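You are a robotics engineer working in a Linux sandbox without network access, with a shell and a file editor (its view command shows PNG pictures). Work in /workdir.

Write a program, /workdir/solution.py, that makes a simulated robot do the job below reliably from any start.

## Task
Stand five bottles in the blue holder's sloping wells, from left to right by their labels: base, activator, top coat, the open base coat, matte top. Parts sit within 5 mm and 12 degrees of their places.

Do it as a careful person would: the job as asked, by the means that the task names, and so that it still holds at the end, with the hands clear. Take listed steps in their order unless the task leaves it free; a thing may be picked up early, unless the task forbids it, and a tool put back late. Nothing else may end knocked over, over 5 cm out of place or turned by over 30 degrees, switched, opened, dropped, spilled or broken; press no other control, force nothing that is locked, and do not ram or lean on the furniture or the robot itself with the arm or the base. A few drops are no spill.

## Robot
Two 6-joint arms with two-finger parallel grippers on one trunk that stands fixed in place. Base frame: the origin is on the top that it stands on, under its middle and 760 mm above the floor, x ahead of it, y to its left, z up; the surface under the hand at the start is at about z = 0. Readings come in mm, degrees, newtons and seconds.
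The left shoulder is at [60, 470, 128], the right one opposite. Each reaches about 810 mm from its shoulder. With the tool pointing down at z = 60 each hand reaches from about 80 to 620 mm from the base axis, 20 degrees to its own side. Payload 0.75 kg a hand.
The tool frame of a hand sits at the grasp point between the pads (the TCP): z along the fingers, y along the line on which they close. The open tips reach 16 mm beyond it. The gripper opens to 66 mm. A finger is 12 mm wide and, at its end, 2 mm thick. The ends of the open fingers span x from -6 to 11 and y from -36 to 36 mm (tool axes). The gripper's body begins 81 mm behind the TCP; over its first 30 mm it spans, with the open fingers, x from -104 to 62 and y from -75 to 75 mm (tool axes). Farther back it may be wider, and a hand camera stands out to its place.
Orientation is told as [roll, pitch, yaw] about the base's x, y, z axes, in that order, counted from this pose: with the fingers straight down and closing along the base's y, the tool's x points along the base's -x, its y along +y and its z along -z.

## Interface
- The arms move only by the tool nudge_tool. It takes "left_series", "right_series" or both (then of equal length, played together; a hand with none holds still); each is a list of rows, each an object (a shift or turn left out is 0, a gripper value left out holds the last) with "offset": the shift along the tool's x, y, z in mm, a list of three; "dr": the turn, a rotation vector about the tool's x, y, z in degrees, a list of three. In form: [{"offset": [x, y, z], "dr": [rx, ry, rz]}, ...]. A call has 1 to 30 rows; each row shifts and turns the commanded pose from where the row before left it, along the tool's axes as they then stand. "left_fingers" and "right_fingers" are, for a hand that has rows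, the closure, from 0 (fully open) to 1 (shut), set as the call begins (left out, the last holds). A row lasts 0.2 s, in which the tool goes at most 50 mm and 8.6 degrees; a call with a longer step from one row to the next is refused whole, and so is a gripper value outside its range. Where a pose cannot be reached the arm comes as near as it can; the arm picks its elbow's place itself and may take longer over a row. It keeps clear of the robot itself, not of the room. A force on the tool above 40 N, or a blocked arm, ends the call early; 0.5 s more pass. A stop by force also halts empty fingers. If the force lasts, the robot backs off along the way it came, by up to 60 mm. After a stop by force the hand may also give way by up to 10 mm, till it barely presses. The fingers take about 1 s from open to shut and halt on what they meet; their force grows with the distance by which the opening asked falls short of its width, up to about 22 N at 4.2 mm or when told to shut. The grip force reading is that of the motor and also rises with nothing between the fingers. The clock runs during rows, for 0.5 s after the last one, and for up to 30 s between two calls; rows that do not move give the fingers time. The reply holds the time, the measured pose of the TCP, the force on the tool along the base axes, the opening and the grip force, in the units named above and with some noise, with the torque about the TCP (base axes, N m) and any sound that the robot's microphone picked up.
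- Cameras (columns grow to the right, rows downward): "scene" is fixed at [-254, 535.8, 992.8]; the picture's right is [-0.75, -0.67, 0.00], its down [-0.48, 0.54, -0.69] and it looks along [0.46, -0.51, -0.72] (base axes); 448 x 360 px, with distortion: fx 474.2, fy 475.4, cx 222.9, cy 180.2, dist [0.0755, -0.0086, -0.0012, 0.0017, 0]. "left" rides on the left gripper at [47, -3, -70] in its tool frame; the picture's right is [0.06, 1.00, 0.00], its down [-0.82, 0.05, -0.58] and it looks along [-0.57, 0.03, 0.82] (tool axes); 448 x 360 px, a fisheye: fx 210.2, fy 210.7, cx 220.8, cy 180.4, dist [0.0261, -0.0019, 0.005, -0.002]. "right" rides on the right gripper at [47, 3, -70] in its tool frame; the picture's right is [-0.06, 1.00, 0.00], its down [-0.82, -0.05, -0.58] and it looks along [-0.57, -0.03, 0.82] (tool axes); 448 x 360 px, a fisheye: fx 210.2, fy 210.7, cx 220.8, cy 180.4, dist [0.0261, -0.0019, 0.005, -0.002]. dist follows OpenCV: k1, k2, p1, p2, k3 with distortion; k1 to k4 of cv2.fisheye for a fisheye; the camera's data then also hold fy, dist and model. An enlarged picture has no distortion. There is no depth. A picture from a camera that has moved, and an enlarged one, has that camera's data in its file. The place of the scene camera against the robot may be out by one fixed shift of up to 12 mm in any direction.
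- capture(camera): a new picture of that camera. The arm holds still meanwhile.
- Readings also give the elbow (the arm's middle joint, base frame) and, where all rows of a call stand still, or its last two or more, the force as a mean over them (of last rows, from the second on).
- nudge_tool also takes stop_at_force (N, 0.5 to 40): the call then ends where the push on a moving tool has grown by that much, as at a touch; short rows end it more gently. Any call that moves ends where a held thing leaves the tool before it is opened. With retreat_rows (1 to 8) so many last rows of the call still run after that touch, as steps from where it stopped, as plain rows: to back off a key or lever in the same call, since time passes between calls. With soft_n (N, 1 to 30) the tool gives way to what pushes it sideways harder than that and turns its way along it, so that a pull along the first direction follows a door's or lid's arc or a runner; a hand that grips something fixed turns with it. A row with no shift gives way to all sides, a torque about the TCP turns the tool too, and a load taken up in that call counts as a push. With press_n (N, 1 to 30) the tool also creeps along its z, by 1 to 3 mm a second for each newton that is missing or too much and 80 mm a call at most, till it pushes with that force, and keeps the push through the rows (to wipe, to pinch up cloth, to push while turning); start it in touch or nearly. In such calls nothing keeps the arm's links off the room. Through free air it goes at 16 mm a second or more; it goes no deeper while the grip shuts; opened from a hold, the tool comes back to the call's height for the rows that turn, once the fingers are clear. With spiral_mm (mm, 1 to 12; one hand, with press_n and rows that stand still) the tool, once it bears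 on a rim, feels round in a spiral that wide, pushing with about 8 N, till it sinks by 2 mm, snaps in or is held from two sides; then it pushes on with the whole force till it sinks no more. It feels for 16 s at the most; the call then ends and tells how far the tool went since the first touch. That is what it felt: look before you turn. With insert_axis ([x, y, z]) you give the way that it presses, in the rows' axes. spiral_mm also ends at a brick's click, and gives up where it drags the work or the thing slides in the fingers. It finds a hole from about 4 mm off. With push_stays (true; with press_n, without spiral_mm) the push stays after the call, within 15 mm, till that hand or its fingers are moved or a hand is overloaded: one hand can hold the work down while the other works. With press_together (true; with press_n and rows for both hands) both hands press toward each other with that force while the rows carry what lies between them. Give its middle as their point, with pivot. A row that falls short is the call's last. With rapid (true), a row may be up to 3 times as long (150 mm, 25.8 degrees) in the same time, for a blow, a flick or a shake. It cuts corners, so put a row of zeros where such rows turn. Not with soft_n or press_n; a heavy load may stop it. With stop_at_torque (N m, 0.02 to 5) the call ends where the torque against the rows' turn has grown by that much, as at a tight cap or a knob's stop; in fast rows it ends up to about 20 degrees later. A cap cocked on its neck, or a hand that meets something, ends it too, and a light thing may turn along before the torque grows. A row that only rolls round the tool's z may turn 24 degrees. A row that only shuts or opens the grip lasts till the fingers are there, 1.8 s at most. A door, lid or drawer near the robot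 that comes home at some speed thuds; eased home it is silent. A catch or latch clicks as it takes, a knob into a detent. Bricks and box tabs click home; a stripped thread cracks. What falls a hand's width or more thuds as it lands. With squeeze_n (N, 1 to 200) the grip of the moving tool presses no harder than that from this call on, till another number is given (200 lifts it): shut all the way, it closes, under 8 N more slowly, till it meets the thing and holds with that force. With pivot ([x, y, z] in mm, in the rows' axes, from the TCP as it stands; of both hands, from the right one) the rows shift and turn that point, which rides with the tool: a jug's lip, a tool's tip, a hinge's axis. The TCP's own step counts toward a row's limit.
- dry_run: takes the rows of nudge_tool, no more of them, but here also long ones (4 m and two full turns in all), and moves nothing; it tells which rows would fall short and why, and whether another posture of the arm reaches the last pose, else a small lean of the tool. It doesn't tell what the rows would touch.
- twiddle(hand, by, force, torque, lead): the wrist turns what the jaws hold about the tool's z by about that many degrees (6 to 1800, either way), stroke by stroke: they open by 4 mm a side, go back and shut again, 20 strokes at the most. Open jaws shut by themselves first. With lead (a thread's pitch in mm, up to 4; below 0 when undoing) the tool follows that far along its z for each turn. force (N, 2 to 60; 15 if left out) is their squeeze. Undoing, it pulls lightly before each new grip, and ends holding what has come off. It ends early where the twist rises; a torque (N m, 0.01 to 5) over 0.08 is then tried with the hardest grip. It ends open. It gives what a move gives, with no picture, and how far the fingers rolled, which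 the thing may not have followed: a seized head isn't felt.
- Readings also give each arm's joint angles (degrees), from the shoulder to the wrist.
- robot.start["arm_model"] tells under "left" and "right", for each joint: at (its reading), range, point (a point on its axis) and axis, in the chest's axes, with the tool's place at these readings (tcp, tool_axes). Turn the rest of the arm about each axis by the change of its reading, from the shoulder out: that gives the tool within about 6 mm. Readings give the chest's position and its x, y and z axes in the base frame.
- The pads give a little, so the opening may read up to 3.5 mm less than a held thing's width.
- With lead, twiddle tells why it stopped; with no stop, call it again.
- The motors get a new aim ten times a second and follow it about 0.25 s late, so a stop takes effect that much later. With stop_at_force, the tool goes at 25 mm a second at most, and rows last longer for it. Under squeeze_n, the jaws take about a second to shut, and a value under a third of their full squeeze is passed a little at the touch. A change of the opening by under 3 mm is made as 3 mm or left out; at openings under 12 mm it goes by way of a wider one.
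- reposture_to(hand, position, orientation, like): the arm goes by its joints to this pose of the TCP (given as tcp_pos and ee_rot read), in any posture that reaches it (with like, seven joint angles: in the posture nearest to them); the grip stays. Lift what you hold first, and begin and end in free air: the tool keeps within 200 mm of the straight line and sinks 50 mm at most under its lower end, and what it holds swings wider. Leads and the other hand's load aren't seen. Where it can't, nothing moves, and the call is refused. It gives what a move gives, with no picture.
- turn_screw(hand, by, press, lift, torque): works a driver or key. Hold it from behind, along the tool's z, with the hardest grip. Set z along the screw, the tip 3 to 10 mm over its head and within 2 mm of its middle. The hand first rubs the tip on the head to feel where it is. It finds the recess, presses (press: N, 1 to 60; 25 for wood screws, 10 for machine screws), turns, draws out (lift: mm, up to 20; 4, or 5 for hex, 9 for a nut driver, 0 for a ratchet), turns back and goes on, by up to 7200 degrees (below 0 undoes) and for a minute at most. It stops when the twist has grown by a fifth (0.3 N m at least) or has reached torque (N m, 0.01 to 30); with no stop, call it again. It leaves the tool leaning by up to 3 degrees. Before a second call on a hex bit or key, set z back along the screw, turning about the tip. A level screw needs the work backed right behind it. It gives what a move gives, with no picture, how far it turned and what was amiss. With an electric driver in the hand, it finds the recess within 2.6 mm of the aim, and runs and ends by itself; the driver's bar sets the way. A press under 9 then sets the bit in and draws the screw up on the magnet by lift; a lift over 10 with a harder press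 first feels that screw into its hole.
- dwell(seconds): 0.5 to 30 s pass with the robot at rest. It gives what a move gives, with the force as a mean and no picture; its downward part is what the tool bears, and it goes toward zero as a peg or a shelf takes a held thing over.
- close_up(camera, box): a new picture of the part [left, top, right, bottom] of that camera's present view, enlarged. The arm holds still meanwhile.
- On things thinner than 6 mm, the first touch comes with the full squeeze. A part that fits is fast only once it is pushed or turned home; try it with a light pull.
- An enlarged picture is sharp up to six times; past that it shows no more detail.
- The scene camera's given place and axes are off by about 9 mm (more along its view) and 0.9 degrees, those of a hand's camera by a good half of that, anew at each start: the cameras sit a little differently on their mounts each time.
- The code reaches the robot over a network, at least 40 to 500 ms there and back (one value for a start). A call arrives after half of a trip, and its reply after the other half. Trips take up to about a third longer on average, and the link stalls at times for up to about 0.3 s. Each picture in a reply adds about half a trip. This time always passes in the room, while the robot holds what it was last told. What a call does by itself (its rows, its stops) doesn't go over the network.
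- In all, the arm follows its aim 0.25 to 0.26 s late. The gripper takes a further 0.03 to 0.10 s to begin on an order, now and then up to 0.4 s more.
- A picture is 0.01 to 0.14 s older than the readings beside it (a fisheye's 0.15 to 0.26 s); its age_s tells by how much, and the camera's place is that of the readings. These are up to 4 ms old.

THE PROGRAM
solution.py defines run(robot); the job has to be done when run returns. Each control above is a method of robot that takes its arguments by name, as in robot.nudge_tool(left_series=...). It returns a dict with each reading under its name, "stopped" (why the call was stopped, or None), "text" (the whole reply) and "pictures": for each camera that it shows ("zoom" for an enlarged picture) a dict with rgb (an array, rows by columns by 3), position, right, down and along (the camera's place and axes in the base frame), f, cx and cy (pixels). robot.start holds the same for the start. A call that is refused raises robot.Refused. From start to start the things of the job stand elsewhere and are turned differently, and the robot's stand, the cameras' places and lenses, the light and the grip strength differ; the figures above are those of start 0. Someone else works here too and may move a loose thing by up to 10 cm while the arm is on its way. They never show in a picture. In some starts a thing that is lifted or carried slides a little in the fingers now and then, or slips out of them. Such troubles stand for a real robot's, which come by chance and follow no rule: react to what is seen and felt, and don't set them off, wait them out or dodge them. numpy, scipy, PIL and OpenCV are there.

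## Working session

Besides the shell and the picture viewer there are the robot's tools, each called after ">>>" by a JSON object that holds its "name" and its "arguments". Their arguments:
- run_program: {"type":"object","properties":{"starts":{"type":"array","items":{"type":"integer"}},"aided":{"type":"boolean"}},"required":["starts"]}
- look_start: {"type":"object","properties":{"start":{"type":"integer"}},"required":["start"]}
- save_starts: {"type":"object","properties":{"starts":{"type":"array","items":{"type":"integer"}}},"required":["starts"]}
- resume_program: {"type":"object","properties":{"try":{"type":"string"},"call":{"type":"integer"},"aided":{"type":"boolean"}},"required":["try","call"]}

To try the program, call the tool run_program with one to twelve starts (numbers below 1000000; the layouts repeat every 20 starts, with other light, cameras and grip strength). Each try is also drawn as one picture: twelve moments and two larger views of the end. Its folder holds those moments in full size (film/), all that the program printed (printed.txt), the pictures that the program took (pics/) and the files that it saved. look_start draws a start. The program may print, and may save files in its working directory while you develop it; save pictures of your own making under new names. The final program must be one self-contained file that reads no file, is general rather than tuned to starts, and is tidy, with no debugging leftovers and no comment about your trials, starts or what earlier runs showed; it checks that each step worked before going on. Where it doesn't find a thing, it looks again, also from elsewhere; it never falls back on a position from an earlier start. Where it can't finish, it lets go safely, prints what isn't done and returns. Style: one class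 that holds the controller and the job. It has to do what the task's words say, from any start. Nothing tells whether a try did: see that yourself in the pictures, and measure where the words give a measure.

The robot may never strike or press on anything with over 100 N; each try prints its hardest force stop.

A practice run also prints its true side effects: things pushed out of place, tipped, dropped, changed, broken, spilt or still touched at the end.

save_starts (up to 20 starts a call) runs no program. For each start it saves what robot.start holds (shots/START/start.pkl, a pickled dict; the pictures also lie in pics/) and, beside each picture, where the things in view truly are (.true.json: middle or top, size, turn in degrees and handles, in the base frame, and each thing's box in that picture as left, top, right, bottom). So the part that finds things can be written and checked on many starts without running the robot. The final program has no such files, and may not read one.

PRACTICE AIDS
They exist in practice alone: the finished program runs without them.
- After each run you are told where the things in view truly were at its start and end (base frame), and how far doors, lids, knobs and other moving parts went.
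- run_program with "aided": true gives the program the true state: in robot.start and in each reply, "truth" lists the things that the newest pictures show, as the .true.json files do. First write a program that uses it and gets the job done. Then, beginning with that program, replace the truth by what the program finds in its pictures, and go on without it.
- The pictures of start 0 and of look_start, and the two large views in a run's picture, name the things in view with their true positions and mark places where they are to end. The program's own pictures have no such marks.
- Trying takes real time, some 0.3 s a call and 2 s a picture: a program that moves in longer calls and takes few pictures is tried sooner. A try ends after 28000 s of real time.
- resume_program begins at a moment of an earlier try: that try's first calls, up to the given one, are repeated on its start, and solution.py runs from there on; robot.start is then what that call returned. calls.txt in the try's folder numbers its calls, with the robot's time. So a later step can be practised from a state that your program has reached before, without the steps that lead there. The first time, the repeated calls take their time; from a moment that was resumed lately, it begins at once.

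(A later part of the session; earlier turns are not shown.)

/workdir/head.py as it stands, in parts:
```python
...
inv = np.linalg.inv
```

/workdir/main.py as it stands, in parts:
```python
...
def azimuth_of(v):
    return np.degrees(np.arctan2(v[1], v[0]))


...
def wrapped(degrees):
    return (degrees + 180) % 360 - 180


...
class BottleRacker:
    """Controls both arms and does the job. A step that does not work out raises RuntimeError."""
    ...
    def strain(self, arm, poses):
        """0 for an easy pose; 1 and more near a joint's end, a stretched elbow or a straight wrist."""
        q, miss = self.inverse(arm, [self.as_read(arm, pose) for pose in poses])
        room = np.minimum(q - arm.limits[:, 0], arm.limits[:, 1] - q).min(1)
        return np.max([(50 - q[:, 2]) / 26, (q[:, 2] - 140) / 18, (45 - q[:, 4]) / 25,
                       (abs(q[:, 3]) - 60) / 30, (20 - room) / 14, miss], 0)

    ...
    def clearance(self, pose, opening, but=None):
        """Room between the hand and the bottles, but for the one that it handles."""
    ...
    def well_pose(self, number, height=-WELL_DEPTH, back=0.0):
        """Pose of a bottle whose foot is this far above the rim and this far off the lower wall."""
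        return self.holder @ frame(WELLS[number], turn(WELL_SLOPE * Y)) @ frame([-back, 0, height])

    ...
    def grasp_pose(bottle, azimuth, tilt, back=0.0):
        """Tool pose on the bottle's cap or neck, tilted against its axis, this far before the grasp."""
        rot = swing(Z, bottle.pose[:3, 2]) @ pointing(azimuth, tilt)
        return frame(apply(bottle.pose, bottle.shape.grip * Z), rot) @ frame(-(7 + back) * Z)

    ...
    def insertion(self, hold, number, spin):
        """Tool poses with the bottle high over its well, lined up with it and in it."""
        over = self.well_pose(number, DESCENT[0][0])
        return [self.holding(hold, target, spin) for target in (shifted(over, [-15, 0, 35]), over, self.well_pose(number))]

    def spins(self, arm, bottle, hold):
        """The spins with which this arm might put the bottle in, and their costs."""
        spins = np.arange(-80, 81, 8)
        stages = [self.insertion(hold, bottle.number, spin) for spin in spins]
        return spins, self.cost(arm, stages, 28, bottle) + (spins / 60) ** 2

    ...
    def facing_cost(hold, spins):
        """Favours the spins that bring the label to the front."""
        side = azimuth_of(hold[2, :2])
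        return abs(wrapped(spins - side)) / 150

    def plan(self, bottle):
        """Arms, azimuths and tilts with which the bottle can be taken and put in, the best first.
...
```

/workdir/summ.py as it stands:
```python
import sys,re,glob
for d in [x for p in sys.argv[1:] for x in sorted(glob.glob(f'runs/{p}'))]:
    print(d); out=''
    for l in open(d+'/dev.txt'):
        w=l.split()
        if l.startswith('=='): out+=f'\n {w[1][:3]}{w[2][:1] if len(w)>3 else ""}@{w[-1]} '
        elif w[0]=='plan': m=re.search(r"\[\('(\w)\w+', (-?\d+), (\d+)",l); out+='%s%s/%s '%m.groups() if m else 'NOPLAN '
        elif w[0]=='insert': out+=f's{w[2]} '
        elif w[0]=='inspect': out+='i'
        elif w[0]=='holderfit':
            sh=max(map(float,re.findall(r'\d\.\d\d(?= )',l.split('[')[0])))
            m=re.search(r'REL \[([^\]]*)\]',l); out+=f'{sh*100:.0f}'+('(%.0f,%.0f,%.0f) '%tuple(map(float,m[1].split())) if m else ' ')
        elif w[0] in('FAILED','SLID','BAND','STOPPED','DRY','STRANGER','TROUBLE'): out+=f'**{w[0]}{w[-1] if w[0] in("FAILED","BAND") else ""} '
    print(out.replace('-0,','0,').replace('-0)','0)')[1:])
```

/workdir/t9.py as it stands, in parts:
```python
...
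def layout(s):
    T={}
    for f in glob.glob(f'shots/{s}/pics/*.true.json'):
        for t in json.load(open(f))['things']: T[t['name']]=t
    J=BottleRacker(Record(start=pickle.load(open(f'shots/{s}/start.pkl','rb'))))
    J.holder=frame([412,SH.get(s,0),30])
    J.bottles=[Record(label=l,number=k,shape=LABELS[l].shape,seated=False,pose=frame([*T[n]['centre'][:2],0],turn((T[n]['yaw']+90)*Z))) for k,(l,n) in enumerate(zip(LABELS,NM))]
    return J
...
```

>>> {"name": "run_program", "arguments": {"starts": [500,501,502,503,504,507,510,516,517,519]}}

```text
start 500: the program ran to its end; ended at 308 s after 225 calls; force stops 0; side effects: none; picture: runs/021_start500/film.png
truly, at the start (base frame, mm): dip base bottle middle [239.0, 78.0, 26.0], turned -23.0 degrees; activator bottle middle [220.0, -52.0, 26.0], turned -110.0 degrees; top coat bottle middle [313.0, 149.0, 26.0], turned -55.0 degrees; base coat gel bottle middle [294.0, -140.0, 26.0], turned -93.0 degrees; matte top coat bottle middle [212.0, 1.0, 26.0], turned -44.0 degrees; top coat brush cap middle [313.0, 149.0, 42.0], turned -55.0 degrees; dip base brush cap middle [239.0, 78.0, 42.0], turned -23.0 degrees; lilac powder lid middle [325.0, 225.0, 28.0], turned -75.0 degrees; lilac powder jar middle [325.0, 225.0, 15.0], turned -75.0 degrees; activator brush cap middle [220.0, -52.0, 42.0], turned -110.0 degrees; white powder lid middle [415.0, 235.0, 28.0], turned -65.0 degrees; matte top coat brush cap middle [212.0, 1.0, 40.0], turned -44.0 degrees; green-stand nail tip middle [311.0, -246.0, 36.0], turned -20.0 degrees; glitter finger rest middle [319.0, 2.0, 11.0], turned -90.0 degrees; gold-stand nail tip middle [236.0, -216.0, 36.0], turned -28.0 degrees; white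 powder jar middle [415.0, 235.0, 15.0], turned -65.0 degrees
truly, at the end (base frame, mm): dip base bottle middle [404.0, 83.0, 35.0], turned -68.0 degrees; activator bottle middle [427.0, 40.0, 35.0], turned -91.0 degrees; top coat bottle middle [403.0, 0.0, 35.0], turned -79.0 degrees; base coat gel bottle middle [426.0, -40.0, 35.0], turned -79.0 degrees; matte top coat bottle middle [403.0, -82.0, 35.0], turned -84.0 degrees; blue-stand nail tip middle [246.0, -335.0, 36.0], turned 5.0 degrees; silver-stand nail tip middle [229.0, -275.0, 36.0], turned -10.0 degrees; black-stand nail tip middle [326.0, -310.0, 36.0], turned 10.0 degrees; blue tip stand middle [245.0, -335.0, 18.0], turned 5.0 degrees; emery board middle [215.0, 430.0, 2.0], turned -87.0 degrees; green-stand nail tip middle [311.0, -246.0, 36.0], turned -20.0 degrees; silver tip stand middle [228.0, -275.0, 18.0], turned -10.0 degrees; buffing block middle [235.0, 265.0, 13.0], turned -102.0 degrees; black tip stand middle [325.0, -310.0, 18.0], turned 10.0 degrees; dip tray middle [325.0, 325.0, 8.0], turned -10.0 degrees; gold-stand nail tip middle [236.0, -216.0, 36.0], turned -28.0 degrees
truly, parts that move: sanding bit turns from 0 (shut) to 360 (open) degrees: 0 at the start, 0 to 0 on the way, 0 at the end; drill switch slides from 0 (shut) to 8 (open) mm: -0 at the start, -0 to -0 on the way, -0 at the end
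All five bottles are in.

start 501: the program ran to its end; ended at 260 s after 225 calls; force stops 0; side effects: none; picture: runs/021_start501/film.png
truly, at the start (base frame, mm): dip base bottle middle [218.0, 113.0, 26.0], turned -41.0 degrees; activator bottle middle [222.0, -78.0, 26.0], turned -112.0 degrees; top coat bottle middle [309.0, 154.0, 26.0], turned -62.0 degrees; base coat gel bottle middle [290.0, -150.0, 26.0], turned -89.0 degrees; matte top coat bottle middle [215.0, 6.0, 26.0], turned -57.0 degrees; top coat brush cap middle [309.0, 154.0, 42.0], turned -62.0 degrees; lilac powder lid middle [325.0, 225.0, 28.0], turned -75.0 degrees; white powder lid middle [415.0, 235.0, 28.0], turned -65.0 degrees; lilac powder jar middle [325.0, 225.0, 15.0], turned -75.0 degrees; white powder jar middle [415.0, 235.0, 15.0], turned -65.0 degrees; dip base brush cap middle [218.0, 113.0, 42.0], turned -41.0 degrees; activator brush cap middle [222.0, -78.0, 42.0], turned -112.0 degrees; green-stand nail tip middle [311.0, -246.0, 36.0], turned -20.0 degrees; dip tray middle [325.0, 325.0, 8.0], turned -10.0 degrees; buffing block middle [235.0, 265.0, 13.0], turned -102.0 degrees; gold-stand nail tip middle [236.0, -216.0, 36.0], turned -28.0 degrees
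truly, at the end (base frame, mm): dip base bottle middle [404.0, 83.0, 35.0], turned -89.0 degrees; activator bottle middle [427.0, 41.0, 35.0], turned -88.0 degrees; top coat bottle middle [403.0, 0.0, 35.0], turned -86.0 degrees; base coat gel bottle middle [426.0, -40.0, 35.0], turned -77.0 degrees; matte top coat bottle middle [403.0, -82.0, 35.0], turned -89.0 degrees; blue-stand nail tip middle [246.0, -335.0, 36.0], turned 5.0 degrees; silver-stand nail tip middle [229.0, -275.0, 36.0], turned -10.0 degrees; black-stand nail tip middle [326.0, -310.0, 36.0], turned 10.0 degrees; blue tip stand middle [245.0, -335.0, 18.0], turned 5.0 degrees; emery board middle [215.0, 430.0, 2.0], turned -87.0 degrees; silver tip stand middle [228.0, -275.0, 18.0], turned -10.0 degrees; buffing block middle [235.0, 265.0, 13.0], turned -102.0 degrees; green-stand nail tip middle [311.0, -246.0, 36.0], turned -20.0 degrees; black tip stand middle [325.0, -310.0, 18.0], turned 10.0 degrees; dip tray middle [325.0, 325.0, 8.0], turned -10.0 degrees; nail art brush middle [215.0, -456.0, 4.0], turned 86.0 degrees
truly, parts that move: sanding bit turns from 0 (shut) to 360 (open) degrees: 0 at the start, 0 to 0 on the way, 0 at the end; drill switch slides from 0 (shut) to 8 (open) mm: -0 at the start, -0 to -0 on the way, -0 at the end
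All five bottles are in.

start 502: the program ran to its end; ended at 253 s after 217 calls; force stops 0; side effects: none; picture: runs/021_start502/film.png
truly, at the start (base frame, mm): dip base bottle middle [222.0, 105.0, 26.0], turned -60.0 degrees; activator bottle middle [211.0, -49.0, 26.0], turned -117.0 degrees; top coat bottle middle [313.0, 150.0, 26.0], turned -57.0 degrees; base coat gel bottle middle [283.0, -140.0, 26.0], turned -97.0 degrees; matte top coat bottle middle [212.0, 33.0, 26.0], turned -72.0 degrees; top coat brush cap middle [313.0, 150.0, 42.0], turned -57.0 degrees; dip base brush cap middle [222.0, 105.0, 42.0], turned -60.0 degrees; lilac powder lid middle [325.0, 225.0, 28.0], turned -75.0 degrees; base coat gel brush cap middle [349.0, -57.0, 9.0], turned 11.0 degrees; activator brush cap middle [211.0, -49.0, 42.0], turned -117.0 degrees; lilac powder jar middle [325.0, 225.0, 15.0], turned -75.0 degrees; matte top coat brush cap middle [212.0, 33.0, 40.0], turned -72.0 degrees; white powder lid middle [415.0, 235.0, 28.0], turned -65.0 degrees; glitter finger rest middle [319.0, 2.0, 11.0], turned -90.0 degrees; green-stand nail tip middle [311.0, -245.0, 36.0], turned -20.0 degrees; hexagon bottle holder middle [412.0, 0.0, 15.0], turned -90.0 degrees
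truly, at the end (base frame, mm): dip base bottle middle [404.0, 83.0, 35.0], turned -87.0 degrees; activator bottle middle [427.0, 41.0, 35.0], turned -88.0 degrees; top coat bottle middle [403.0, 0.0, 35.0], turned -82.0 degrees; base coat gel bottle middle [426.0, -40.0, 35.0], turned -86.0 degrees; matte top coat bottle middle [403.0, -82.0, 35.0], turned -90.0 degrees; blue-stand nail tip middle [246.0, -335.0, 36.0], turned 5.0 degrees; silver-stand nail tip middle [229.0, -275.0, 36.0], turned -10.0 degrees; black-stand nail tip middle [326.0, -310.0, 36.0], turned 10.0 degrees; blue tip stand middle [245.0, -335.0, 18.0], turned 5.0 degrees; emery board middle [215.0, 430.0, 2.0], turned -87.0 degrees; buffing block middle [235.0, 265.0, 13.0], turned -102.0 degrees; dip tray middle [325.0, 325.0, 8.0], turned -10.0 degrees; nail art brush middle [215.0, -456.0, 4.0], turned 86.0 degrees; silver tip stand middle [228.0, -275.0, 18.0], turned -10.0 degrees; green-stand nail tip middle [311.0, -245.0, 36.0], turned -20.0 degrees; black tip stand middle [325.0, -310.0, 18.0], turned 10.0 degrees
truly, parts that move: sanding bit turns from 0 (shut) to 360 (open) degrees: 0 at the start, 0 to 0 on the way, 0 at the end
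All five bottles are in.

start 503: the program ran to its end; ended at 258 s after 211 calls; force stops 0; side effects: none; picture: runs/021_start503/film.png
truly, at the start (base frame, mm): dip base bottle middle [223.0, 107.0, 26.0], turned -56.0 degrees; activator bottle middle [209.0, -54.0, 26.0], turned -89.0 degrees; top coat bottle middle [314.0, 133.0, 26.0], turned -70.0 degrees; base coat gel bottle middle [290.0, -162.0, 26.0], turned -82.0 degrees; matte top coat bottle middle [209.0, 25.0, 26.0], turned -62.0 degrees; top coat brush cap middle [314.0, 133.0, 42.0], turned -70.0 degrees; lilac powder lid middle [325.0, 225.0, 28.0], turned -75.0 degrees; white powder lid middle [415.0, 235.0, 28.0], turned -65.0 degrees; lilac powder jar middle [325.0, 225.0, 15.0], turned -75.0 degrees; white powder jar middle [415.0, 235.0, 15.0], turned -65.0 degrees; dip base brush cap middle [223.0, 107.0, 42.0], turned -56.0 degrees; activator brush cap middle [209.0, -54.0, 42.0], turned -89.0 degrees; base coat gel brush cap middle [334.0, -64.0, 9.0], turned 25.0 degrees; green-stand nail tip middle [311.0, -246.0, 36.0], turned -20.0 degrees; gold-stand nail tip middle [236.0, -216.0, 36.0], turned -28.0 degrees; dip tray middle [325.0, 325.0, 8.0], turned -10.0 degrees
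truly, at the end (base frame, mm): dip base bottle middle [403.0, 83.0, 35.0], turned -90.0 degrees; activator bottle middle [427.0, 40.0, 35.0], turned -83.0 degrees; top coat bottle middle [403.0, 0.0, 35.0], turned -88.0 degrees; base coat gel bottle middle [426.0, -40.0, 35.0], turned -63.0 degrees; matte top coat bottle middle [403.0, -82.0, 35.0], turned -89.0 degrees; blue-stand nail tip middle [246.0, -335.0, 36.0], turned 5.0 degrees; silver-stand nail tip middle [229.0, -275.0, 36.0], turned -10.0 degrees; black-stand nail tip middle [326.0, -310.0, 36.0], turned 10.0 degrees; blue tip stand middle [245.0, -335.0, 18.0], turned 5.0 degrees; emery board middle [215.0, 430.0, 2.0], turned -87.0 degrees; nail art brush middle [215.0, -456.0, 4.0], turned 86.0 degrees; silver tip stand middle [228.0, -275.0, 18.0], turned -10.0 degrees; buffing block middle [235.0, 265.0, 13.0], turned -102.0 degrees; black tip stand middle [325.0, -310.0, 18.0], turned 10.0 degrees; green-stand nail tip middle [311.0, -246.0, 36.0], turned -20.0 degrees; dip tray middle [325.0, 325.0, 8.0], turned -10.0 degrees
truly, parts that move: sanding bit turns from 0 (shut) to 360 (open) degrees: 0 at the start, 0 to 0 on the way, 0 at the end; drill switch slides from 0 (shut) to 8 (open) mm: -0 at the start, -0 to -0 on the way, -0 at the end
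All five bottles are in.

start 504: the program ran to its end; ended at 337 s after 213 calls; force stops 0; side effects: none; picture: runs/021_start504/film.png
truly, at the start (base frame, mm): dip base bottle middle [230.0, 68.0, 26.0], turned -53.0 degrees; activator bottle middle [217.0, -130.0, 26.0], turned -96.0 degrees; top coat bottle middle [307.0, 85.0, 26.0], turned -69.0 degrees; base coat gel bottle middle [294.0, -190.0, 26.0], turned -93.0 degrees; matte top coat bottle middle [213.0, -45.0, 26.0], turned -70.0 degrees; top coat brush cap middle [307.0, 85.0, 42.0], turned -69.0 degrees; dip base brush cap middle [230.0, 68.0, 42.0], turned -53.0 degrees; lilac powder lid middle [325.0, 175.0, 28.0], turned -75.0 degrees; white powder lid middle [415.0, 185.0, 28.0], turned -65.0 degrees; lilac powder jar middle [325.0, 175.0, 15.0], turned -75.0 degrees; matte top coat brush cap middle [213.0, -45.0, 40.0], turned -70.0 degrees; white powder jar middle [415.0, 185.0, 15.0], turned -65.0 degrees; glitter finger rest middle [319.0, -48.0, 11.0], turned -90.0 degrees; green-stand nail tip middle [311.0, -296.0, 36.0], turned -20.0 degrees; hexagon bottle holder middle [412.0, -50.0, 15.0], turned -90.0 degrees; teal marble ink brush cap middle [435.0, -315.0, 40.0], turned -115.0 degrees
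truly, at the end (base frame, mm): dip base bottle middle [404.0, 32.0, 35.0], turned -93.0 degrees; activator bottle middle [427.0, -10.0, 35.0], turned -89.0 degrees; top coat bottle middle [403.0, -50.0, 35.0], turned -86.0 degrees; base coat gel bottle middle [426.0, -90.0, 35.0], turned -81.0 degrees; matte top coat bottle middle [403.0, -132.0, 35.0], turned -90.0 degrees; blue-stand nail tip middle [246.0, -385.0, 36.0], turned 5.0 degrees; silver-stand nail tip middle [229.0, -325.0, 36.0], turned -10.0 degrees; black-stand nail tip middle [326.0, -360.0, 36.0], turned 10.0 degrees; gold-stand nail tip middle [236.0, -266.0, 36.0], turned -28.0 degrees; green-stand nail tip middle [311.0, -296.0, 36.0], turned -20.0 degrees; blue tip stand middle [245.0, -385.0, 18.0], turned 5.0 degrees; emery board middle [215.0, 380.0, 2.0], turned -87.0 degrees; silver tip stand middle [228.0, -325.0, 18.0], turned -10.0 degrees; black tip stand middle [325.0, -360.0, 18.0], turned 10.0 degrees; cordless nail drill middle [315.0, 470.0, 23.0], turned -90.0 degrees; gold tip stand middle [235.0, -265.0, 18.0], turned -28.0 degrees
truly, parts that move: sanding bit turns from 0 (shut) to 360 (open) degrees: 0 at the start, 0 to 0 on the way, 0 at the end; drill switch slides from 0 (shut) to 8 (open) mm: -0 at the start, -0 to -0 on the way, -0 at the end
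All five bottles are in.

start 507: the program ran to its end; ended at 269 s after 210 calls; force stops 0; side effects: none; picture: runs/021_start507/film.png
truly, at the start (base frame, mm): dip base bottle middle [221.0, 181.0, 26.0], turned -45.0 degrees; activator bottle middle [206.0, 17.0, 26.0], turned -94.0 degrees; top coat bottle middle [314.0, 243.0, 26.0], turned -61.0 degrees; base coat gel bottle middle [264.0, -52.0, 26.0], turned -97.0 degrees; matte top coat bottle middle [212.0, 114.0, 26.0], turned -85.0 degrees; base coat gel brush cap middle [330.0, 32.0, 9.0], turned 11.0 degrees; top coat brush cap middle [314.0, 243.0, 42.0], turned -61.0 degrees; green-stand nail tip middle [311.0, -146.0, 36.0], turned -20.0 degrees; lilac powder lid middle [325.0, 325.0, 28.0], turned -75.0 degrees; teal marble ink brush cap middle [435.0, -165.0, 40.0], turned -115.0 degrees; activator brush cap middle [206.0, 17.0, 42.0], turned -94.0 degrees; gold-stand nail tip middle [236.0, -116.0, 36.0], turned -28.0 degrees; white powder lid middle [415.0, 335.0, 28.0], turned -65.0 degrees; lilac powder jar middle [325.0, 325.0, 15.0], turned -75.0 degrees; green tip stand middle [310.0, -145.0, 18.0], turned -20.0 degrees; glitter finger rest middle [319.0, 102.0, 11.0], turned -90.0 degrees
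truly, at the end (base frame, mm): dip base bottle middle [403.0, 183.0, 35.0], turned -64.0 degrees; activator bottle middle [426.0, 140.0, 35.0], turned -93.0 degrees; top coat bottle middle [402.0, 100.0, 35.0], turned -93.0 degrees; base coat gel bottle middle [426.0, 60.0, 35.0], turned -79.0 degrees; matte top coat bottle middle [402.0, 18.0, 35.0], turned -85.0 degrees; buffing block middle [235.0, 365.0, 13.0], turned -102.0 degrees; nail art brush middle [215.0, -356.0, 4.0], turned 86.0 degrees; lilac powder lid middle [325.0, 325.0, 28.0], turned -75.0 degrees; blue-stand nail tip middle [246.0, -235.0, 36.0], turned 5.0 degrees; lilac powder jar middle [325.0, 325.0, 15.0], turned -75.0 degrees; dip tray middle [325.0, 425.0, 8.0], turned -10.0 degrees; blue tip stand middle [245.0, -235.0, 18.0], turned 5.0 degrees; black-stand nail tip middle [326.0, -210.0, 36.0], turned 10.0 degrees; white powder lid middle [415.0, 335.0, 28.0], turned -65.0 degrees; silver-stand nail tip middle [229.0, -175.0, 36.0], turned -10.0 degrees; emery board middle [215.0, 530.0, 2.0], turned -87.0 degrees
All five bottles are in.

start 510: the program ran to its end; ended at 308 s after 209 calls; force stops 0; side effects: none; picture: runs/021_start510/film.png
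truly, at the start (base frame, mm): dip base bottle middle [219.0, 8.0, 26.0], turned -54.0 degrees; activator bottle middle [220.0, -162.0, 26.0], turned -101.0 degrees; top coat bottle middle [304.0, 49.0, 26.0], turned -58.0 degrees; base coat gel bottle middle [282.0, -220.0, 26.0], turned -99.0 degrees; matte top coat bottle middle [217.0, -88.0, 26.0], turned -75.0 degrees; top coat brush cap middle [304.0, 49.0, 42.0], turned -58.0 degrees; lilac powder lid middle [325.0, 125.0, 28.0], turned -75.0 degrees; white powder lid middle [415.0, 135.0, 28.0], turned -65.0 degrees; dip base brush cap middle [219.0, 8.0, 42.0], turned -54.0 degrees; lilac powder jar middle [325.0, 125.0, 15.0], turned -75.0 degrees; white powder jar middle [415.0, 135.0, 15.0], turned -65.0 degrees; buffing block middle [235.0, 165.0, 13.0], turned -102.0 degrees; matte top coat brush cap middle [217.0, -88.0, 40.0], turned -75.0 degrees; dip tray middle [325.0, 225.0, 8.0], turned -10.0 degrees; activator brush cap middle [220.0, -162.0, 42.0], turned -101.0 degrees; glitter finger rest middle [319.0, -98.0, 11.0], turned -90.0 degrees
truly, at the end (base frame, mm): dip base bottle middle [404.0, -18.0, 35.0], turned -94.0 degrees; activator bottle middle [427.0, -60.0, 35.0], turned -90.0 degrees; top coat bottle middle [403.0, -100.0, 35.0], turned -75.0 degrees; base coat gel bottle middle [426.0, -140.0, 35.0], turned -76.0 degrees; matte top coat bottle middle [403.0, -182.0, 35.0], turned -90.0 degrees; silver-stand nail tip middle [229.0, -375.0, 36.0], turned -10.0 degrees; gold-stand nail tip middle [236.0, -316.0, 36.0], turned -28.0 degrees; blue-stand nail tip middle [246.0, -435.0, 36.0], turned 5.0 degrees; green-stand nail tip middle [311.0, -345.0, 36.0], turned -20.0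 degrees; black-stand nail tip middle [326.0, -410.0, 36.0], turned 10.0 degrees; sanding bit middle [315.0, 341.0, 23.0], turned to 0.0 degrees (shut 0.0, open 360.0); silver tip stand middle [228.0, -375.0, 18.0], turned -10.0 degrees; cordless nail drill middle [315.0, 420.0, 23.0], turned -90.0 degrees; emery board middle [215.0, 330.0, 2.0], turned -87.0 degrees; gold tip stand middle [235.0, -315.0, 18.0], turned -28.0 degrees; blue tip stand middle [245.0, -435.0, 18.0], turned 5.0 degrees
truly, parts that move: drill switch slides from 0 (shut) to 8 (open) mm: -0 at the start, -0 to -0 on the way, -0 at the end; sanding bit turns from 0 (shut) to 360 (open) degrees: 0 at the start, 0 to 0 on the way, 0 at the end; dust collector switch turns from -12 (shut) to 12 (open) degrees: -12 at the start, -12 to -12 on the way, -12 at the end
All five bottles are in.

start 516: the program ran to its end; ended at 287 s after 217 calls; force stops 0; side effects: none; picture: runs/021_start516/film.png
truly, at the start (base frame, mm): dip base bottle middle [212.0, 114.0, 26.0], turned -57.0 degrees; activator bottle middle [208.0, -58.0, 26.0], turned -119.0 degrees; top coat bottle middle [303.0, 142.0, 26.0], turned -68.0 degrees; base coat gel bottle middle [279.0, -158.0, 26.0], turned -75.0 degrees; matte top coat bottle middle [218.0, 10.0, 26.0], turned -46.0 degrees; green-stand nail tip middle [311.0, -246.0, 36.0], turned -20.0 degrees; gold-stand nail tip middle [236.0, -216.0, 36.0], turned -28.0 degrees; activator brush cap middle [208.0, -58.0, 42.0], turned -119.0 degrees; top coat brush cap middle [303.0, 142.0, 42.0], turned -68.0 degrees; base coat gel brush cap middle [310.0, -56.0, 9.0], turned 32.0 degrees; teal marble ink brush cap middle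 [435.0, -265.0, 40.0], turned -115.0 degrees; green tip stand middle [310.0, -245.0, 18.0], turned -20.0 degrees; gold tip stand middle [235.0, -215.0, 18.0], turned -28.0 degrees; silver-stand nail tip middle [229.0, -275.0, 36.0], turned -10.0 degrees; black-stand nail tip middle [326.0, -310.0, 36.0], turned 10.0 degrees; dip base brush cap middle [212.0, 114.0, 42.0], turned -57.0 degrees
truly, at the end (base frame, mm): dip base bottle middle [404.0, 83.0, 35.0], turned -96.0 degrees; activator bottle middle [427.0, 41.0, 35.0], turned -95.0 degrees; top coat bottle middle [403.0, 0.0, 35.0], turned -92.0 degrees; base coat gel bottle middle [426.0, -40.0, 35.0], turned -65.0 degrees; matte top coat bottle middle [403.0, -81.0, 35.0], turned -81.0 degrees; blue-stand nail tip middle [246.0, -335.0, 36.0], turned 5.0 degrees; silver-stand nail tip middle [229.0, -275.0, 36.0], turned -10.0 degrees; black-stand nail tip middle [326.0, -310.0, 36.0], turned 10.0 degrees; blue tip stand middle [245.0, -335.0, 18.0], turned 5.0 degrees; emery board middle [215.0, 430.0, 2.0], turned -87.0 degrees; buffing block middle [235.0, 265.0, 13.0], turned -102.0 degrees; nail art brush middle [215.0, -456.0, 4.0], turned 86.0 degrees; dip tray middle [325.0, 325.0, 8.0], turned -10.0 degrees; silver tip stand middle [228.0, -275.0, 18.0], turned -10.0 degrees; green-stand nail tip middle [311.0, -246.0, 36.0], turned -20.0 degrees; black tip stand middle [325.0, -310.0, 18.0], turned 10.0 degrees
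truly, parts that move: sanding bit turns from 0 (shut) to 360 (open) degrees: 0 at the start, 0 to 0 on the way, 0 at the end
All five bottles are in.

start 517: the program ran to its end; ended at 266 s after 207 calls; force stops 0; side effects: none; picture: runs/021_start517/film.png
truly, at the start (base frame, mm): dip base bottle middle [245.0, 90.0, 26.0], turned -58.0 degrees; activator bottle middle [223.0, -76.0, 26.0], turned -88.0 degrees; top coat bottle middle [319.0, 148.0, 26.0], turned -58.0 degrees; base coat gel bottle middle [292.0, -146.0, 26.0], turned -89.0 degrees; matte top coat bottle middle [207.0, 21.0, 26.0], turned -65.0 degrees; top coat brush cap middle [319.0, 148.0, 42.0], turned -58.0 degrees; dip base brush cap middle [245.0, 90.0, 42.0], turned -58.0 degrees; lilac powder lid middle [325.0, 225.0, 28.0], turned -75.0 degrees; activator brush cap middle [223.0, -76.0, 42.0], turned -88.0 degrees; matte top coat brush cap middle [207.0, 21.0, 40.0], turned -65.0 degrees; lilac powder jar middle [325.0, 225.0, 15.0], turned -75.0 degrees; white powder lid middle [415.0, 235.0, 28.0], turned -65.0 degrees; white powder jar middle [415.0, 235.0, 15.0], turned -65.0 degrees; glitter finger rest middle [319.0, 2.0, 11.0], turned -90.0 degrees; buffing block middle [235.0, 265.0, 13.0], turned -102.0 degrees; gold-stand nail tip middle [236.0, -216.0, 36.0], turned -28.0 degrees
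truly, at the end (base frame, mm): dip base bottle middle [404.0, 82.0, 35.0], turned -75.0 degrees; activator bottle middle [427.0, 41.0, 35.0], turned -65.0 degrees; top coat bottle middle [403.0, 0.0, 35.0], turned -88.0 degrees; base coat gel bottle middle [426.0, -40.0, 35.0], turned -73.0 degrees; matte top coat bottle middle [403.0, -82.0, 35.0], turned -87.0 degrees; blue-stand nail tip middle [246.0, -335.0, 36.0], turned 5.0 degrees; silver-stand nail tip middle [229.0, -275.0, 36.0], turned -10.0 degrees; black-stand nail tip middle [326.0, -310.0, 36.0], turned 10.0 degrees; blue tip stand middle [245.0, -335.0, 18.0], turned 5.0 degrees; buffing block middle [235.0, 265.0, 13.0], turned -102.0 degrees; silver tip stand middle [228.0, -275.0, 18.0], turned -10.0 degrees; sanding bit middle [315.0, 441.0, 23.0], turned to 0.0 degrees (shut 0.0, open 360.0); emery board middle [215.0, 430.0, 2.0], turned -87.0 degrees; green-stand nail tip middle [311.0, -246.0, 36.0], turned -20.0 degrees; dip tray middle [325.0, 325.0, 8.0], turned -10.0 degrees; gold-stand nail tip middle [236.0, -216.0, 36.0], turned -28.0 degrees
truly, parts that move: sanding bit turns from 0 (shut) to 360 (open) degrees: 0 at the start, 0 to 0 on the way, 0 at the end; drill switch slides from 0 (shut) to 8 (open) mm: -0 at the start, -0 to -0 on the way, -0 at the end
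All five bottles are in.

start 519: the program ran to its end; ended at 306 s after 217 calls; force stops 0; side effects: none; picture: runs/021_start519/film.png
truly, at the start (base frame, mm): dip base bottle middle [244.0, -9.0, 26.0], turned -50.0 degrees; activator bottle middle [219.0, -167.0, 26.0], turned -98.0 degrees; top coat bottle middle [291.0, 52.0, 26.0], turned -50.0 degrees; base coat gel bottle middle [294.0, -240.0, 26.0], turned -93.0 degrees; matte top coat bottle middle [203.0, -101.0, 26.0], turned -58.0 degrees; top coat brush cap middle [291.0, 52.0, 42.0], turned -50.0 degrees; dip base brush cap middle [244.0, -9.0, 42.0], turned -50.0 degrees; matte top coat brush cap middle [203.0, -101.0, 40.0], turned -58.0 degrees; lilac powder lid middle [325.0, 125.0, 28.0], turned -75.0 degrees; glitter finger rest middle [319.0, -98.0, 11.0], turned -90.0 degrees; lilac powder jar middle [325.0, 125.0, 15.0], turned -75.0 degrees; activator brush cap middle [219.0, -167.0, 42.0], turned -98.0 degrees; hexagon bottle holder middle [412.0, -100.0, 15.0], turned -90.0 degrees; white powder lid middle [415.0, 135.0, 28.0], turned -65.0 degrees; buffing block middle [235.0, 165.0, 13.0], turned -102.0 degrees; white powder jar middle [415.0, 135.0, 15.0], turned -65.0 degrees
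truly, at the end (base frame, mm): dip base bottle middle [404.0, -17.0, 35.0], turned -79.0 degrees; activator bottle middle [427.0, -60.0, 35.0], turned -90.0 degrees; top coat bottle middle [402.0, -100.0, 35.0], turned -68.0 degrees; base coat gel bottle middle [426.0, -140.0, 35.0], turned -75.0 degrees; matte top coat bottle middle [402.0, -182.0, 35.0], turned -84.0 degrees; silver-stand nail tip middle [229.0, -375.0, 36.0], turned -10.0 degrees; blue-stand nail tip middle [246.0, -435.0, 36.0], turned 5.0 degrees; gold-stand nail tip middle [236.0, -316.0, 36.0], turned -28.0 degrees; green-stand nail tip middle [311.0, -345.0, 36.0], turned -20.0 degrees; black-stand nail tip middle [326.0, -410.0, 36.0], turned 10.0 degrees; silver tip stand middle [228.0, -375.0, 18.0], turned -10.0 degrees; cordless nail drill middle [315.0, 420.0, 23.0], turned -90.0 degrees; blue tip stand middle [245.0, -435.0, 18.0], turned 5.0 degrees; gold tip stand middle [235.0, -315.0, 18.0], turned -28.0 degrees; emery board middle [215.0, 330.0, 2.0], turned -87.0 degrees; green tip stand middle [310.0, -345.0, 18.0], turned -20.0 degrees
truly, parts that move: drill switch slides from 0 (shut) to 8 (open) mm: -0 at the start, -0 to -0 on the way, -0 at the end; sanding bit turns from 0 (shut) to 360 (open) degrees: 0 at the start, 0 to 0 on the way, 0 at the end; dust collector switch turns from -12 (shut) to 12 (open) degrees: -12 at the start, -12 to -12 on the way, -12 at the end
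All five bottles are in.
```

View /workdir/runs/021_start507/film.png

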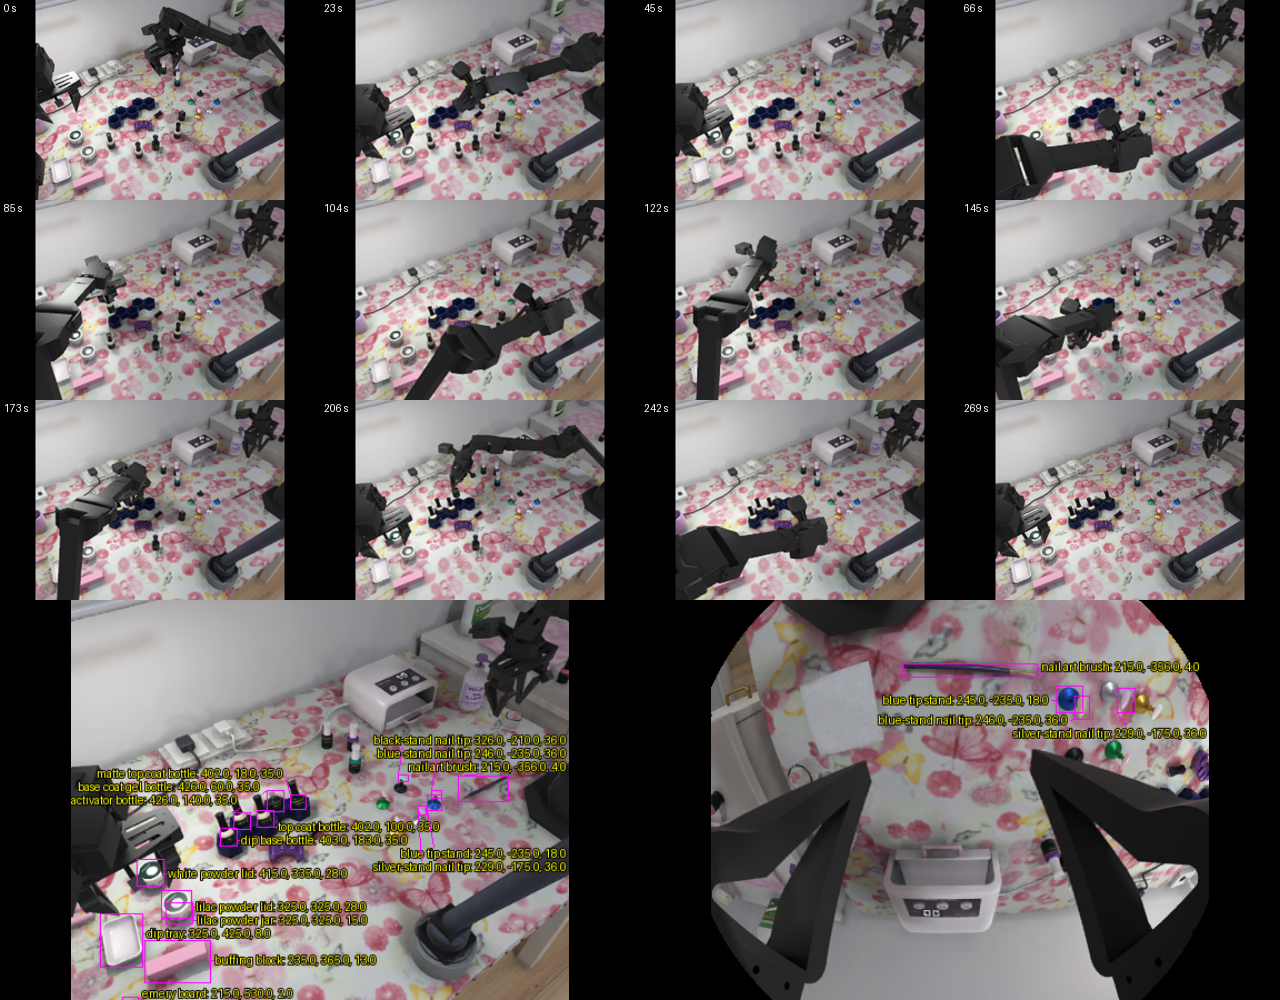

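```bash
cd /workdir; python3 summ.py '021*' | cut -c1-200 | head -70; cat t9.py
```

```text
runs/021_start500
 bas@4 93 99 100 iiiiil32/36 98(-40,-6,57) s-8 87(-8,2,32) 84(-3,-1,20) 84(-2,0,4) 89(-2,-1,2) 86(-1,0,-10) 84(0,0,-14) 79 
 act@90 r16/48 95(-24,5,57) s32 85(-8,0,28) 78(-2,0,20) 78(-1,0,8) 72(-1,0,1) 70(0,0,-8) 72(1,0,-14) 65 
 topc@123 r40/42 98(-27,-1,57) s16 94(-8,2,36) 96(-4,1,18) 94(-2,0,8) 93(-1,-1,1) 91(0,-1,-10) 92(0,-1,-15) 81 
 basc@155 r8/42 94(-27,0,56) s24 80(-10,0,31) 83(-4,0,21) 79(-2,0,7) 84(-1,0,0) 83(-1,1,-7) 81(-1,-1,-16) 71 
 matt@191 r32/42 94(-30,3,59) s-8 84(-7,0,34) 84(-4,1,19) 86(-2,0,8) 88(-2,-1,-1) 87(-1,0,-10) 87(0,-1,-18) 75 
runs/021_start501
 bas@4 93 99 100 iiiiil40/42 100(-38,-4,55) s-8 84(-8,0,33) 81(-3,0,21) 88(1,2,4) 82(-2,0,8) 91(-2,-3,2) 85(-2,-2,2) 88(0,1,-8) 92(-1,1,-14) 83 
 act@90 r8/48 88(-27,3,61) s32 84(-7,1,26) 70(-5,0,19) 81(-3,-1,7) 88(0,-1,-2) 93(-1,-1,-8) 87(0,0,-19) 62 
 topc@127 r40/42 98(-32,-1,61) s16 88(-10,0,34) 86(-5,0,23) 76(0,-1,4) 78(-3,0,3) 77(-1,-1,-10) 75(-1,1,-15) 76 
 basc@159 r8/42 91(-26,0,58) s24 85(-8,-1,34) 82(-5,-1,21) 87(-4,2,10) 77(-1,0,-1) 67(0,0,-9) 65(0,0,-19) 72 
 matt@191 r24/42 97(-34,5,61) s-8 84(-9,0,31) 77(-4,0,17) 82(-2,0,9) 86(-2,0,1) 86(-1,1,-9) 80(0,0,-18) 74 
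runs/021_start502
 bas@4 95 100 100 iiiiil16/42 98(-28,-4,61) s-8 87(-8,-1,33) 86(-4,0,20) 88(-2,0,9) 92(-2,-1,2) 92(0,0,-9) 93(0,0,-16) 83 
 act@86 r8/42 90(-32,-2,50) s40 93(-10,3,32) 90(-4,-1,15) 82(-2,0,3) 82(-2,0,2) 82(-1,-1,-10) 81(-1,0,-14) 75 
 topc@119 r32/48 97(-35,3,64) s8 89(-9,1,36) 89(-4,0,18) 85(-2,0,7) 88(-2,0,0) 87(-2,1,-7) 85(-1,0,-17) 78 
 basc@151 r8/42 89(-29,-1,58) s24 84(-10,-1,33) 85(-6,2,20) 85(-2,1,7) 59(-2,1,1) 75(0,0,-12) 74(0,0,-16) 77 
 matt@183 r16/42 99(-33,6,61) s0 86(-9,1,33) 83(-5,1,21) 83(-2,0,9) 82(-2,0,0) 81(-2,1,-6) 82(0,-1,-15) 77 
runs/021_start503
 bas@4 95 99 100 iiiiil24/42 97(-30,-5,64) s-8 86(-8,-1,30) 86(-4,1,19) 85(-1,1,6) 88(-1,0,2) 91(-1,0,-10) 85(1,0,-15) 75 
 act@78 r24/42 95(-25,-6,42) s32 88(-7,0,22) 82(-6,1,23) 85(-2,0,9) 83(-2,0,3) 81(-1,-1,-8) 77(0,1,-16) 67 
 topc@111 r32/42 98(-30,0,57) s16 89(-8,2,32) 87(-5,1,23) 80(-4,1,8) 81(-2,1,2) 77(-2,0,-8) 81(-1,0,-15) 81 
 basc@145 r0/42 94(-27,-1,58) s24 84(-10,0,31) 85(-5,1,20) 84(-3,2,9) 88(-2,1,0) 90(-2,0,-7) 82(-1,1,-20) 73 
 matt@177 r24/42 96(-31,4,63) s0 92(-9,2,35) 89(-5,1,19) 82(-2,0,9) 84(-2,1,0) 85(-1,2,-7) 82(0,0,-16) 74 
runs/021_start504
 bas@4 93 99 99 iiiiil32/42 96(-32,-3,63) s-8 77(-10,-1,30) 81(-3,0,20) 84(1,2,4) 79(-2,-1,10) 84(-3,-1,1) 85(-1,-1,-7) 78(1,1,-15) 69 
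 act@80 r16/42 96(-37,3,58) s24 80(-7,2,34) 86(0,-1,10) 79(-2,1,7) 82(-2,0,1) 82(1,-2,-11) 82(1,0,-17) 70 
 topc@113 r24/42 98(-33,2,59) s8 89(-6,-2,29) 88(-3,1,24) 86(-1,-1,9) 88(-1,0,2) 85(0,-1,-9) 83(0,1,-15) 74 
 basc@147 r0/42 97(-33,1,56) s24 82(-7,-1,32) 78(-3,-1,19) 82(-1,0,8) 73(-1,1,0) 68(0,0,-10) 71(0,0,-17) 73 
 matt@179 r16/42 98(-36,5,59) s0 83(-6,-1,29) 82(-4,1,21) 81(-2,0,8) 85(-1,0,-1) 86(0,0,-11) 83(-1,0,-15) 77 
runs/021_start507
 bas@4 99 99 100 iiiiil8/42 100(-27,-4,66) s-8 87(-8,-2,34) 82(-3,-1,20) 93(-2,-1,8) 86(-1,0,0) 89(0,0,-9) 89(0,1,-15) 78 
 act@78 l24/42 92(-30,-7,57) s24 80(-11,-1,31) 80(-3,-2,22) 81(-1,-1,10) 81(-2,0,1) 80(0,0,-9) 75(0,0,-14) 67 
 topc@110 l40/42 96(-29,-3,58) s8 93(-8,-1,34) 91(-3,0,19) 90(-2,1,10) 89(-3,-1,0) 94(-1,-1,-9) 89(0,0,-17) 84 
 basc@142 r16/42 89(-21,-5,42) s40 89(-9,-2,32) 92(-4,0,19) 79(-4,0,9) 74(-2,0,2) 65(-2,0,-10) 61(-1,0,-16) 66 
 matt@175 l-8/42 94(-34,2,69) s-8 88(-8,-2,32) 86(-2,0,12) 88(-3,0,5) 93(-2,0,0) 85(-1,1,-10) 82(1,0,-17) 78 
runs/021_start510
 bas@4 91 100 100 iiiiil16/42 94(-34,-3,56) s-24 88(-9,-2,32) 87(-2,1,14) 89(-1,0,6) 91(-1,0,0) 88(0,0,-9) 90(0,0,-14) 76 
 act@78 r16/42 92(-28,6,68) s24 85(-8,2,34) 75(-2,-1,15) 70(-2,1,8) 80(-1,0,-2) 88(0,0,-9) 88(1,0,-15) 64 
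 topc@111 r24/42 98(-32,1,56) s8 85(-8,0,32) 88(-5,0,21) 86(-2,0,8) 87(-2,0,1) 88(0,-1,-10) 82(0,0,-16) 74 
 basc@143 r0/42 87(-26,1,59) s24 81(-7,-1,33) 84(-4,0,20) 86(-2,0,7) 86(-1,0,0) 80(-1,0,-9) 78(0,0,-16) 76 
 matt@175 r16/42 99(-31,4,56) s0 83(-10,0,30) 82(-3,0,19) 83(-2,1,8) 83(-1,0,0) 81(0,0,-8) 79(0,1,-17) 71 
runs/021_start516
 bas@4 95 100 100 iiiiil40/42 98(-28,0,64) s0 90(-9,-1,30) 90(-4,0,20) 91(-1,3,4) 90(-2,0,1) 93(0,-1,-6) 85(1,1,-19) 82 
 act@86 r0/48 96(-31,-1,47) s24 86(-10,4,37) 74(-2,-2,16) 76(-1,-1,6) 74(-1,-1,0) 71(0,-1,-10) 64(0,0,-20) 58 
 topc@119 r32/42 97(-29,-1,54) s8 95(-11,0,36) 92(-2,0,23) 91(-2,0,8) 94(-1,0,1) 92(0,0,-10) 94(0,0,-14) 84 
 basc@151 r8/42 93(-29,0,57) s24 84(-10,0,32) 86(-4,3,23) 84(-2,1,8) 77(-2,-1,0) 77(-1,0,-11) 77(0,0,-18) 74 
 matt@183 r24/42 95(-31,6,57) s-8 84(-7,3,36) 84(-4,1,21) 84(-1,0,6) 87(-1,-1,-1) 82(0,1,-9) 88(0,0,-14) 74 
runs/021_start517
 bas@4 95 100 99 iiiiil0/42 98(-37,-9,66) s-16 88(-9,1,34) 85(-5,-1,22) 88(-3,0,9) 87(-1,-1,2) 86(0,-1,-9) 88(0,0,-16) 84 
 act@78 r8/48 87(-35,14,54) s32 80(-5,0,24) 82(-3,0,19) 85(-1,0,5) 94(-2,1,1) 97(0,-2,-14) 67 
 topc@109 r40/48 99(-33,2,57) s8 90(-8,2,32) 85(-2,-1,21) 83(-2,0,9) 84(-1,0,2) 89(-1,1,-9) 82(0,0,-16) 77 
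 basc@141 r8/42 93(-33,6,59) s24 83(-8,-1,31) 77(-4,1,20) 71(-2,0,6) 75(-2,1,3) 75(0,2,-9) 68(0,1,-17) 64 
 matt@173 r24/42 97(-33,7,56) s0 89(-8,2,34) 82(-3,0,21) 83(-2,-1,9) 87(-2,0,1) 86(1,0,-10) 83(0,0,-15) 72 
runs/021_start519
 bas@4 41 97 99 100 iiiiil16/42 95(-25,9,58) s-16 90(-9,1,33) 89(-5,0,17) 93(-1,0,3) 88(-1,0,-1) 89(-1,1,-9) 88(0,0,-16) 77 
 act@84 r16/42 95(-33,-7,57) s24 85(-11,2,33) 80(-4,0,15) 79(-3,-1,4) 78(-2,0,-1) 72(-2,0,-10) 74(-1,0,-16) 71 
 topc@117 r24/42 97(-33,1,60) s8 93(-10,-1,32) 96(-6,1,19) 92(-3,0,8) 93(-2,0,0) 92(-1,0,-9) 90(0,0,-16) 80 
 basc@149 r0/42 96(-30,-2,54) s24 86(-9,0,32) 83(-5,1,19) 87(-3,0,9) 88(-4,1,1) 79(-2,-1,0) 86(-2,0,-10) 84(-1,-1,-16) 72 
 matt@183 r16/42 95(-33,3,62) s-8 88(-9,1,32) 87(-5,0,20) 85(-2,1,10) 86(-1,0,0) 85(-1,0,-9) 84(-1,1,-17) 76 
import pickle,json,glob,time
exec(open('main.py').read())
np.set_printoptions(suppress=True,linewidth=200,precision=2)
NM=['dip base bottle','activator bottle','top coat bottle','base coat gel bottle','matte top coat bottle']
SH={7:100,4:-50,8:-50,11:-50,10:-100,13:-100,19:-100}
def layout(s):
    T={}
    for f in glob.glob(f'shots/{s}/pics/*.true.json'):
        for t in json.load(open(f))['things']: T[t['name']]=t
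    J=BottleRacker(Record(start=pickle.load(open(f'shots/{s}/start.pkl','rb'))))
    J.holder=frame([412,SH.get(s,0),30])
    J.bottles=[Record(label=l,number=k,shape=LABELS[l].shape,seated=False,pose=frame([*T[n]['centre'][:2],0],turn((T[n]['yaw']+90)*Z))) for k,(l,n) in enumerate(zip(LABELS,NM))]
    return J
def show(J,b):
    o=J.plan(b)
    if not o: return 'NONE'
    a,az,t=o[0]; g=J.grasp_pose(b,az,t); hold=inv(g)@b.pose
    sp,c=J.spins(a,b,hold); k=(c+J.facing_cost(hold,sp)).argmin(); ins=J.insertion(hold,b.number,sp[k])
    gs=[J.grasp_pose(b,az,t,x) for x in (0,30,85)]
    return f'{a.name[0]} {az:4.0f} t{t} s{sp[k]:3d} f{azimuth_of((inv(J.well_pose(0))@ins[0]@hold)[:3,0]):4.0f} {J.strain(a,gs).max():.1f}/{J.strain(a,ins).max():.1f} c{min(J.clearance(p,34,b) for p in gs):3.0f}/{min(99,*(J.clearance(p,28,b) for p in ins)):2.0f}'
if __name__=='__main__':
  for s in range(20):
    J=layout(s); out=[]; t=time.time()
    for b in J.bottles: out.append(show(J,b)); b.seated=True; b.pose=J.well_pose(b.number)
    print('%2d'%s,' | '.join(out))
  print(time.time()-t)
```

```bash
cd /workdir; cat > t27.py <<'E'
exec(open('t9.py').read().split("if __name__")[0])
import sys
def stats(name):
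    rows=[]
    for s in range(20):
        J=layout(s)
        for b in J.bottles:
            a,az,t=J.plan(b)[0]; g=J.grasp_pose(b,az,t); hold=inv(g)@b.pose
            sp,c=J.spins(a,b,hold); k=(c+J.facing_cost(hold,sp)).argmin(); ins=J.insertion(hold,b.number,sp[k])
            gs=[J.grasp_pose(b,az,t,x) for x in (0,30,85)]
            rows.append([b.number,azimuth_of((inv(J.well_pose(0))@ins[0]@hold)[:3,0]),az,sp[k],t,J.strain(a,gs).max(),J.strain(a,ins).max(),min(J.clearance(p,34,b) for p in gs),min(99,*(J.clearance(p,28,b) for p in ins)),a.side])
            b.seated=True; b.pose=J.well_pose(b.number)
    R=np.array(rows); print(name)
    for n in range(5):
        r=R[R[:,0]==n]; print('  ',n,'f %3.0f..%3.0f az %3.0f..%3.0f sp %3.0f..%3.0f tilt %d..%d'%tuple(x for k in (1,2,3,4) for x in (r[:,k].min(),r[:,k].max())),'strain %.2f %.2f clear %.0f %.0f left %d'%(r[:,5].max(),r[:,6].max(),r[:,7].min(),r[:,8].min(),(r[:,9]>0).sum()))
stats('now')
BottleRacker.facing_cost=staticmethod(lambda hold,spins: np.minimum(np.maximum(abs(wrapped(spins-azimuth_of(hold[2,:2])))-3,0)/12,1.2))
stats('hard')
E
python3 t27.py; for d in runs/021_start50[0-4]; do grep "read base coat" $d/dev.txt | awk '{printf "%s ",$NF}'; echo; done
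```

```text
now
   0 f  -1.. 50 az  -8.. 48 sp -24..  8 tilt 30..42 strain 0.21 0.01 clear 12 32 left 18
   1 f  -4.. 22 az  -8.. 24 sp  24.. 32 tilt 42..48 strain 0.18 0.32 clear 15 12 left 1
   2 f  -5.. 25 az  24.. 40 sp   8..  8 tilt 42..42 strain 0.15 0.27 clear 19 14 left 1
   3 f   1.. 32 az  -8..  8 sp  16.. 24 tilt 42..42 strain 0.17 0.60 clear 51 8 left 1
   4 f  -3.. 14 az   0.. 32 sp -16..  0 tilt 42..42 strain 0.16 0.02 clear 112 16 left 1
hard
   0 f  -3..  4 az   8.. 48 sp -32..  0 tilt 30..42 strain 0.21 0.15 clear 12 32 left 20
   1 f  -4..  4 az -40.. 24 sp -40.. 32 tilt 30..48 strain 0.30 0.32 clear 13 10 left 5
   2 f  -4..  3 az  24.. 56 sp   0..  8 tilt 30..48 strain 0.33 0.32 clear 13 12 left 3
   3 f  -1..  8 az -40.. 24 sp -40.. 24 tilt 30..42 strain 0.58 0.60 clear 57 8 left 1
   4 f  -3..  4 az   0.. 32 sp -24..  0 tilt 42..42 strain 0.22 0.22 clear 109 15 left 1
-94 -94 -94 -94 -94 -93 -94 
-91 -91 -91 -91 -91 
-101 -101 -101 -101 -101 
-87 -87 -87 -87 -87 
-97 -97 -97 -97 -97 
```

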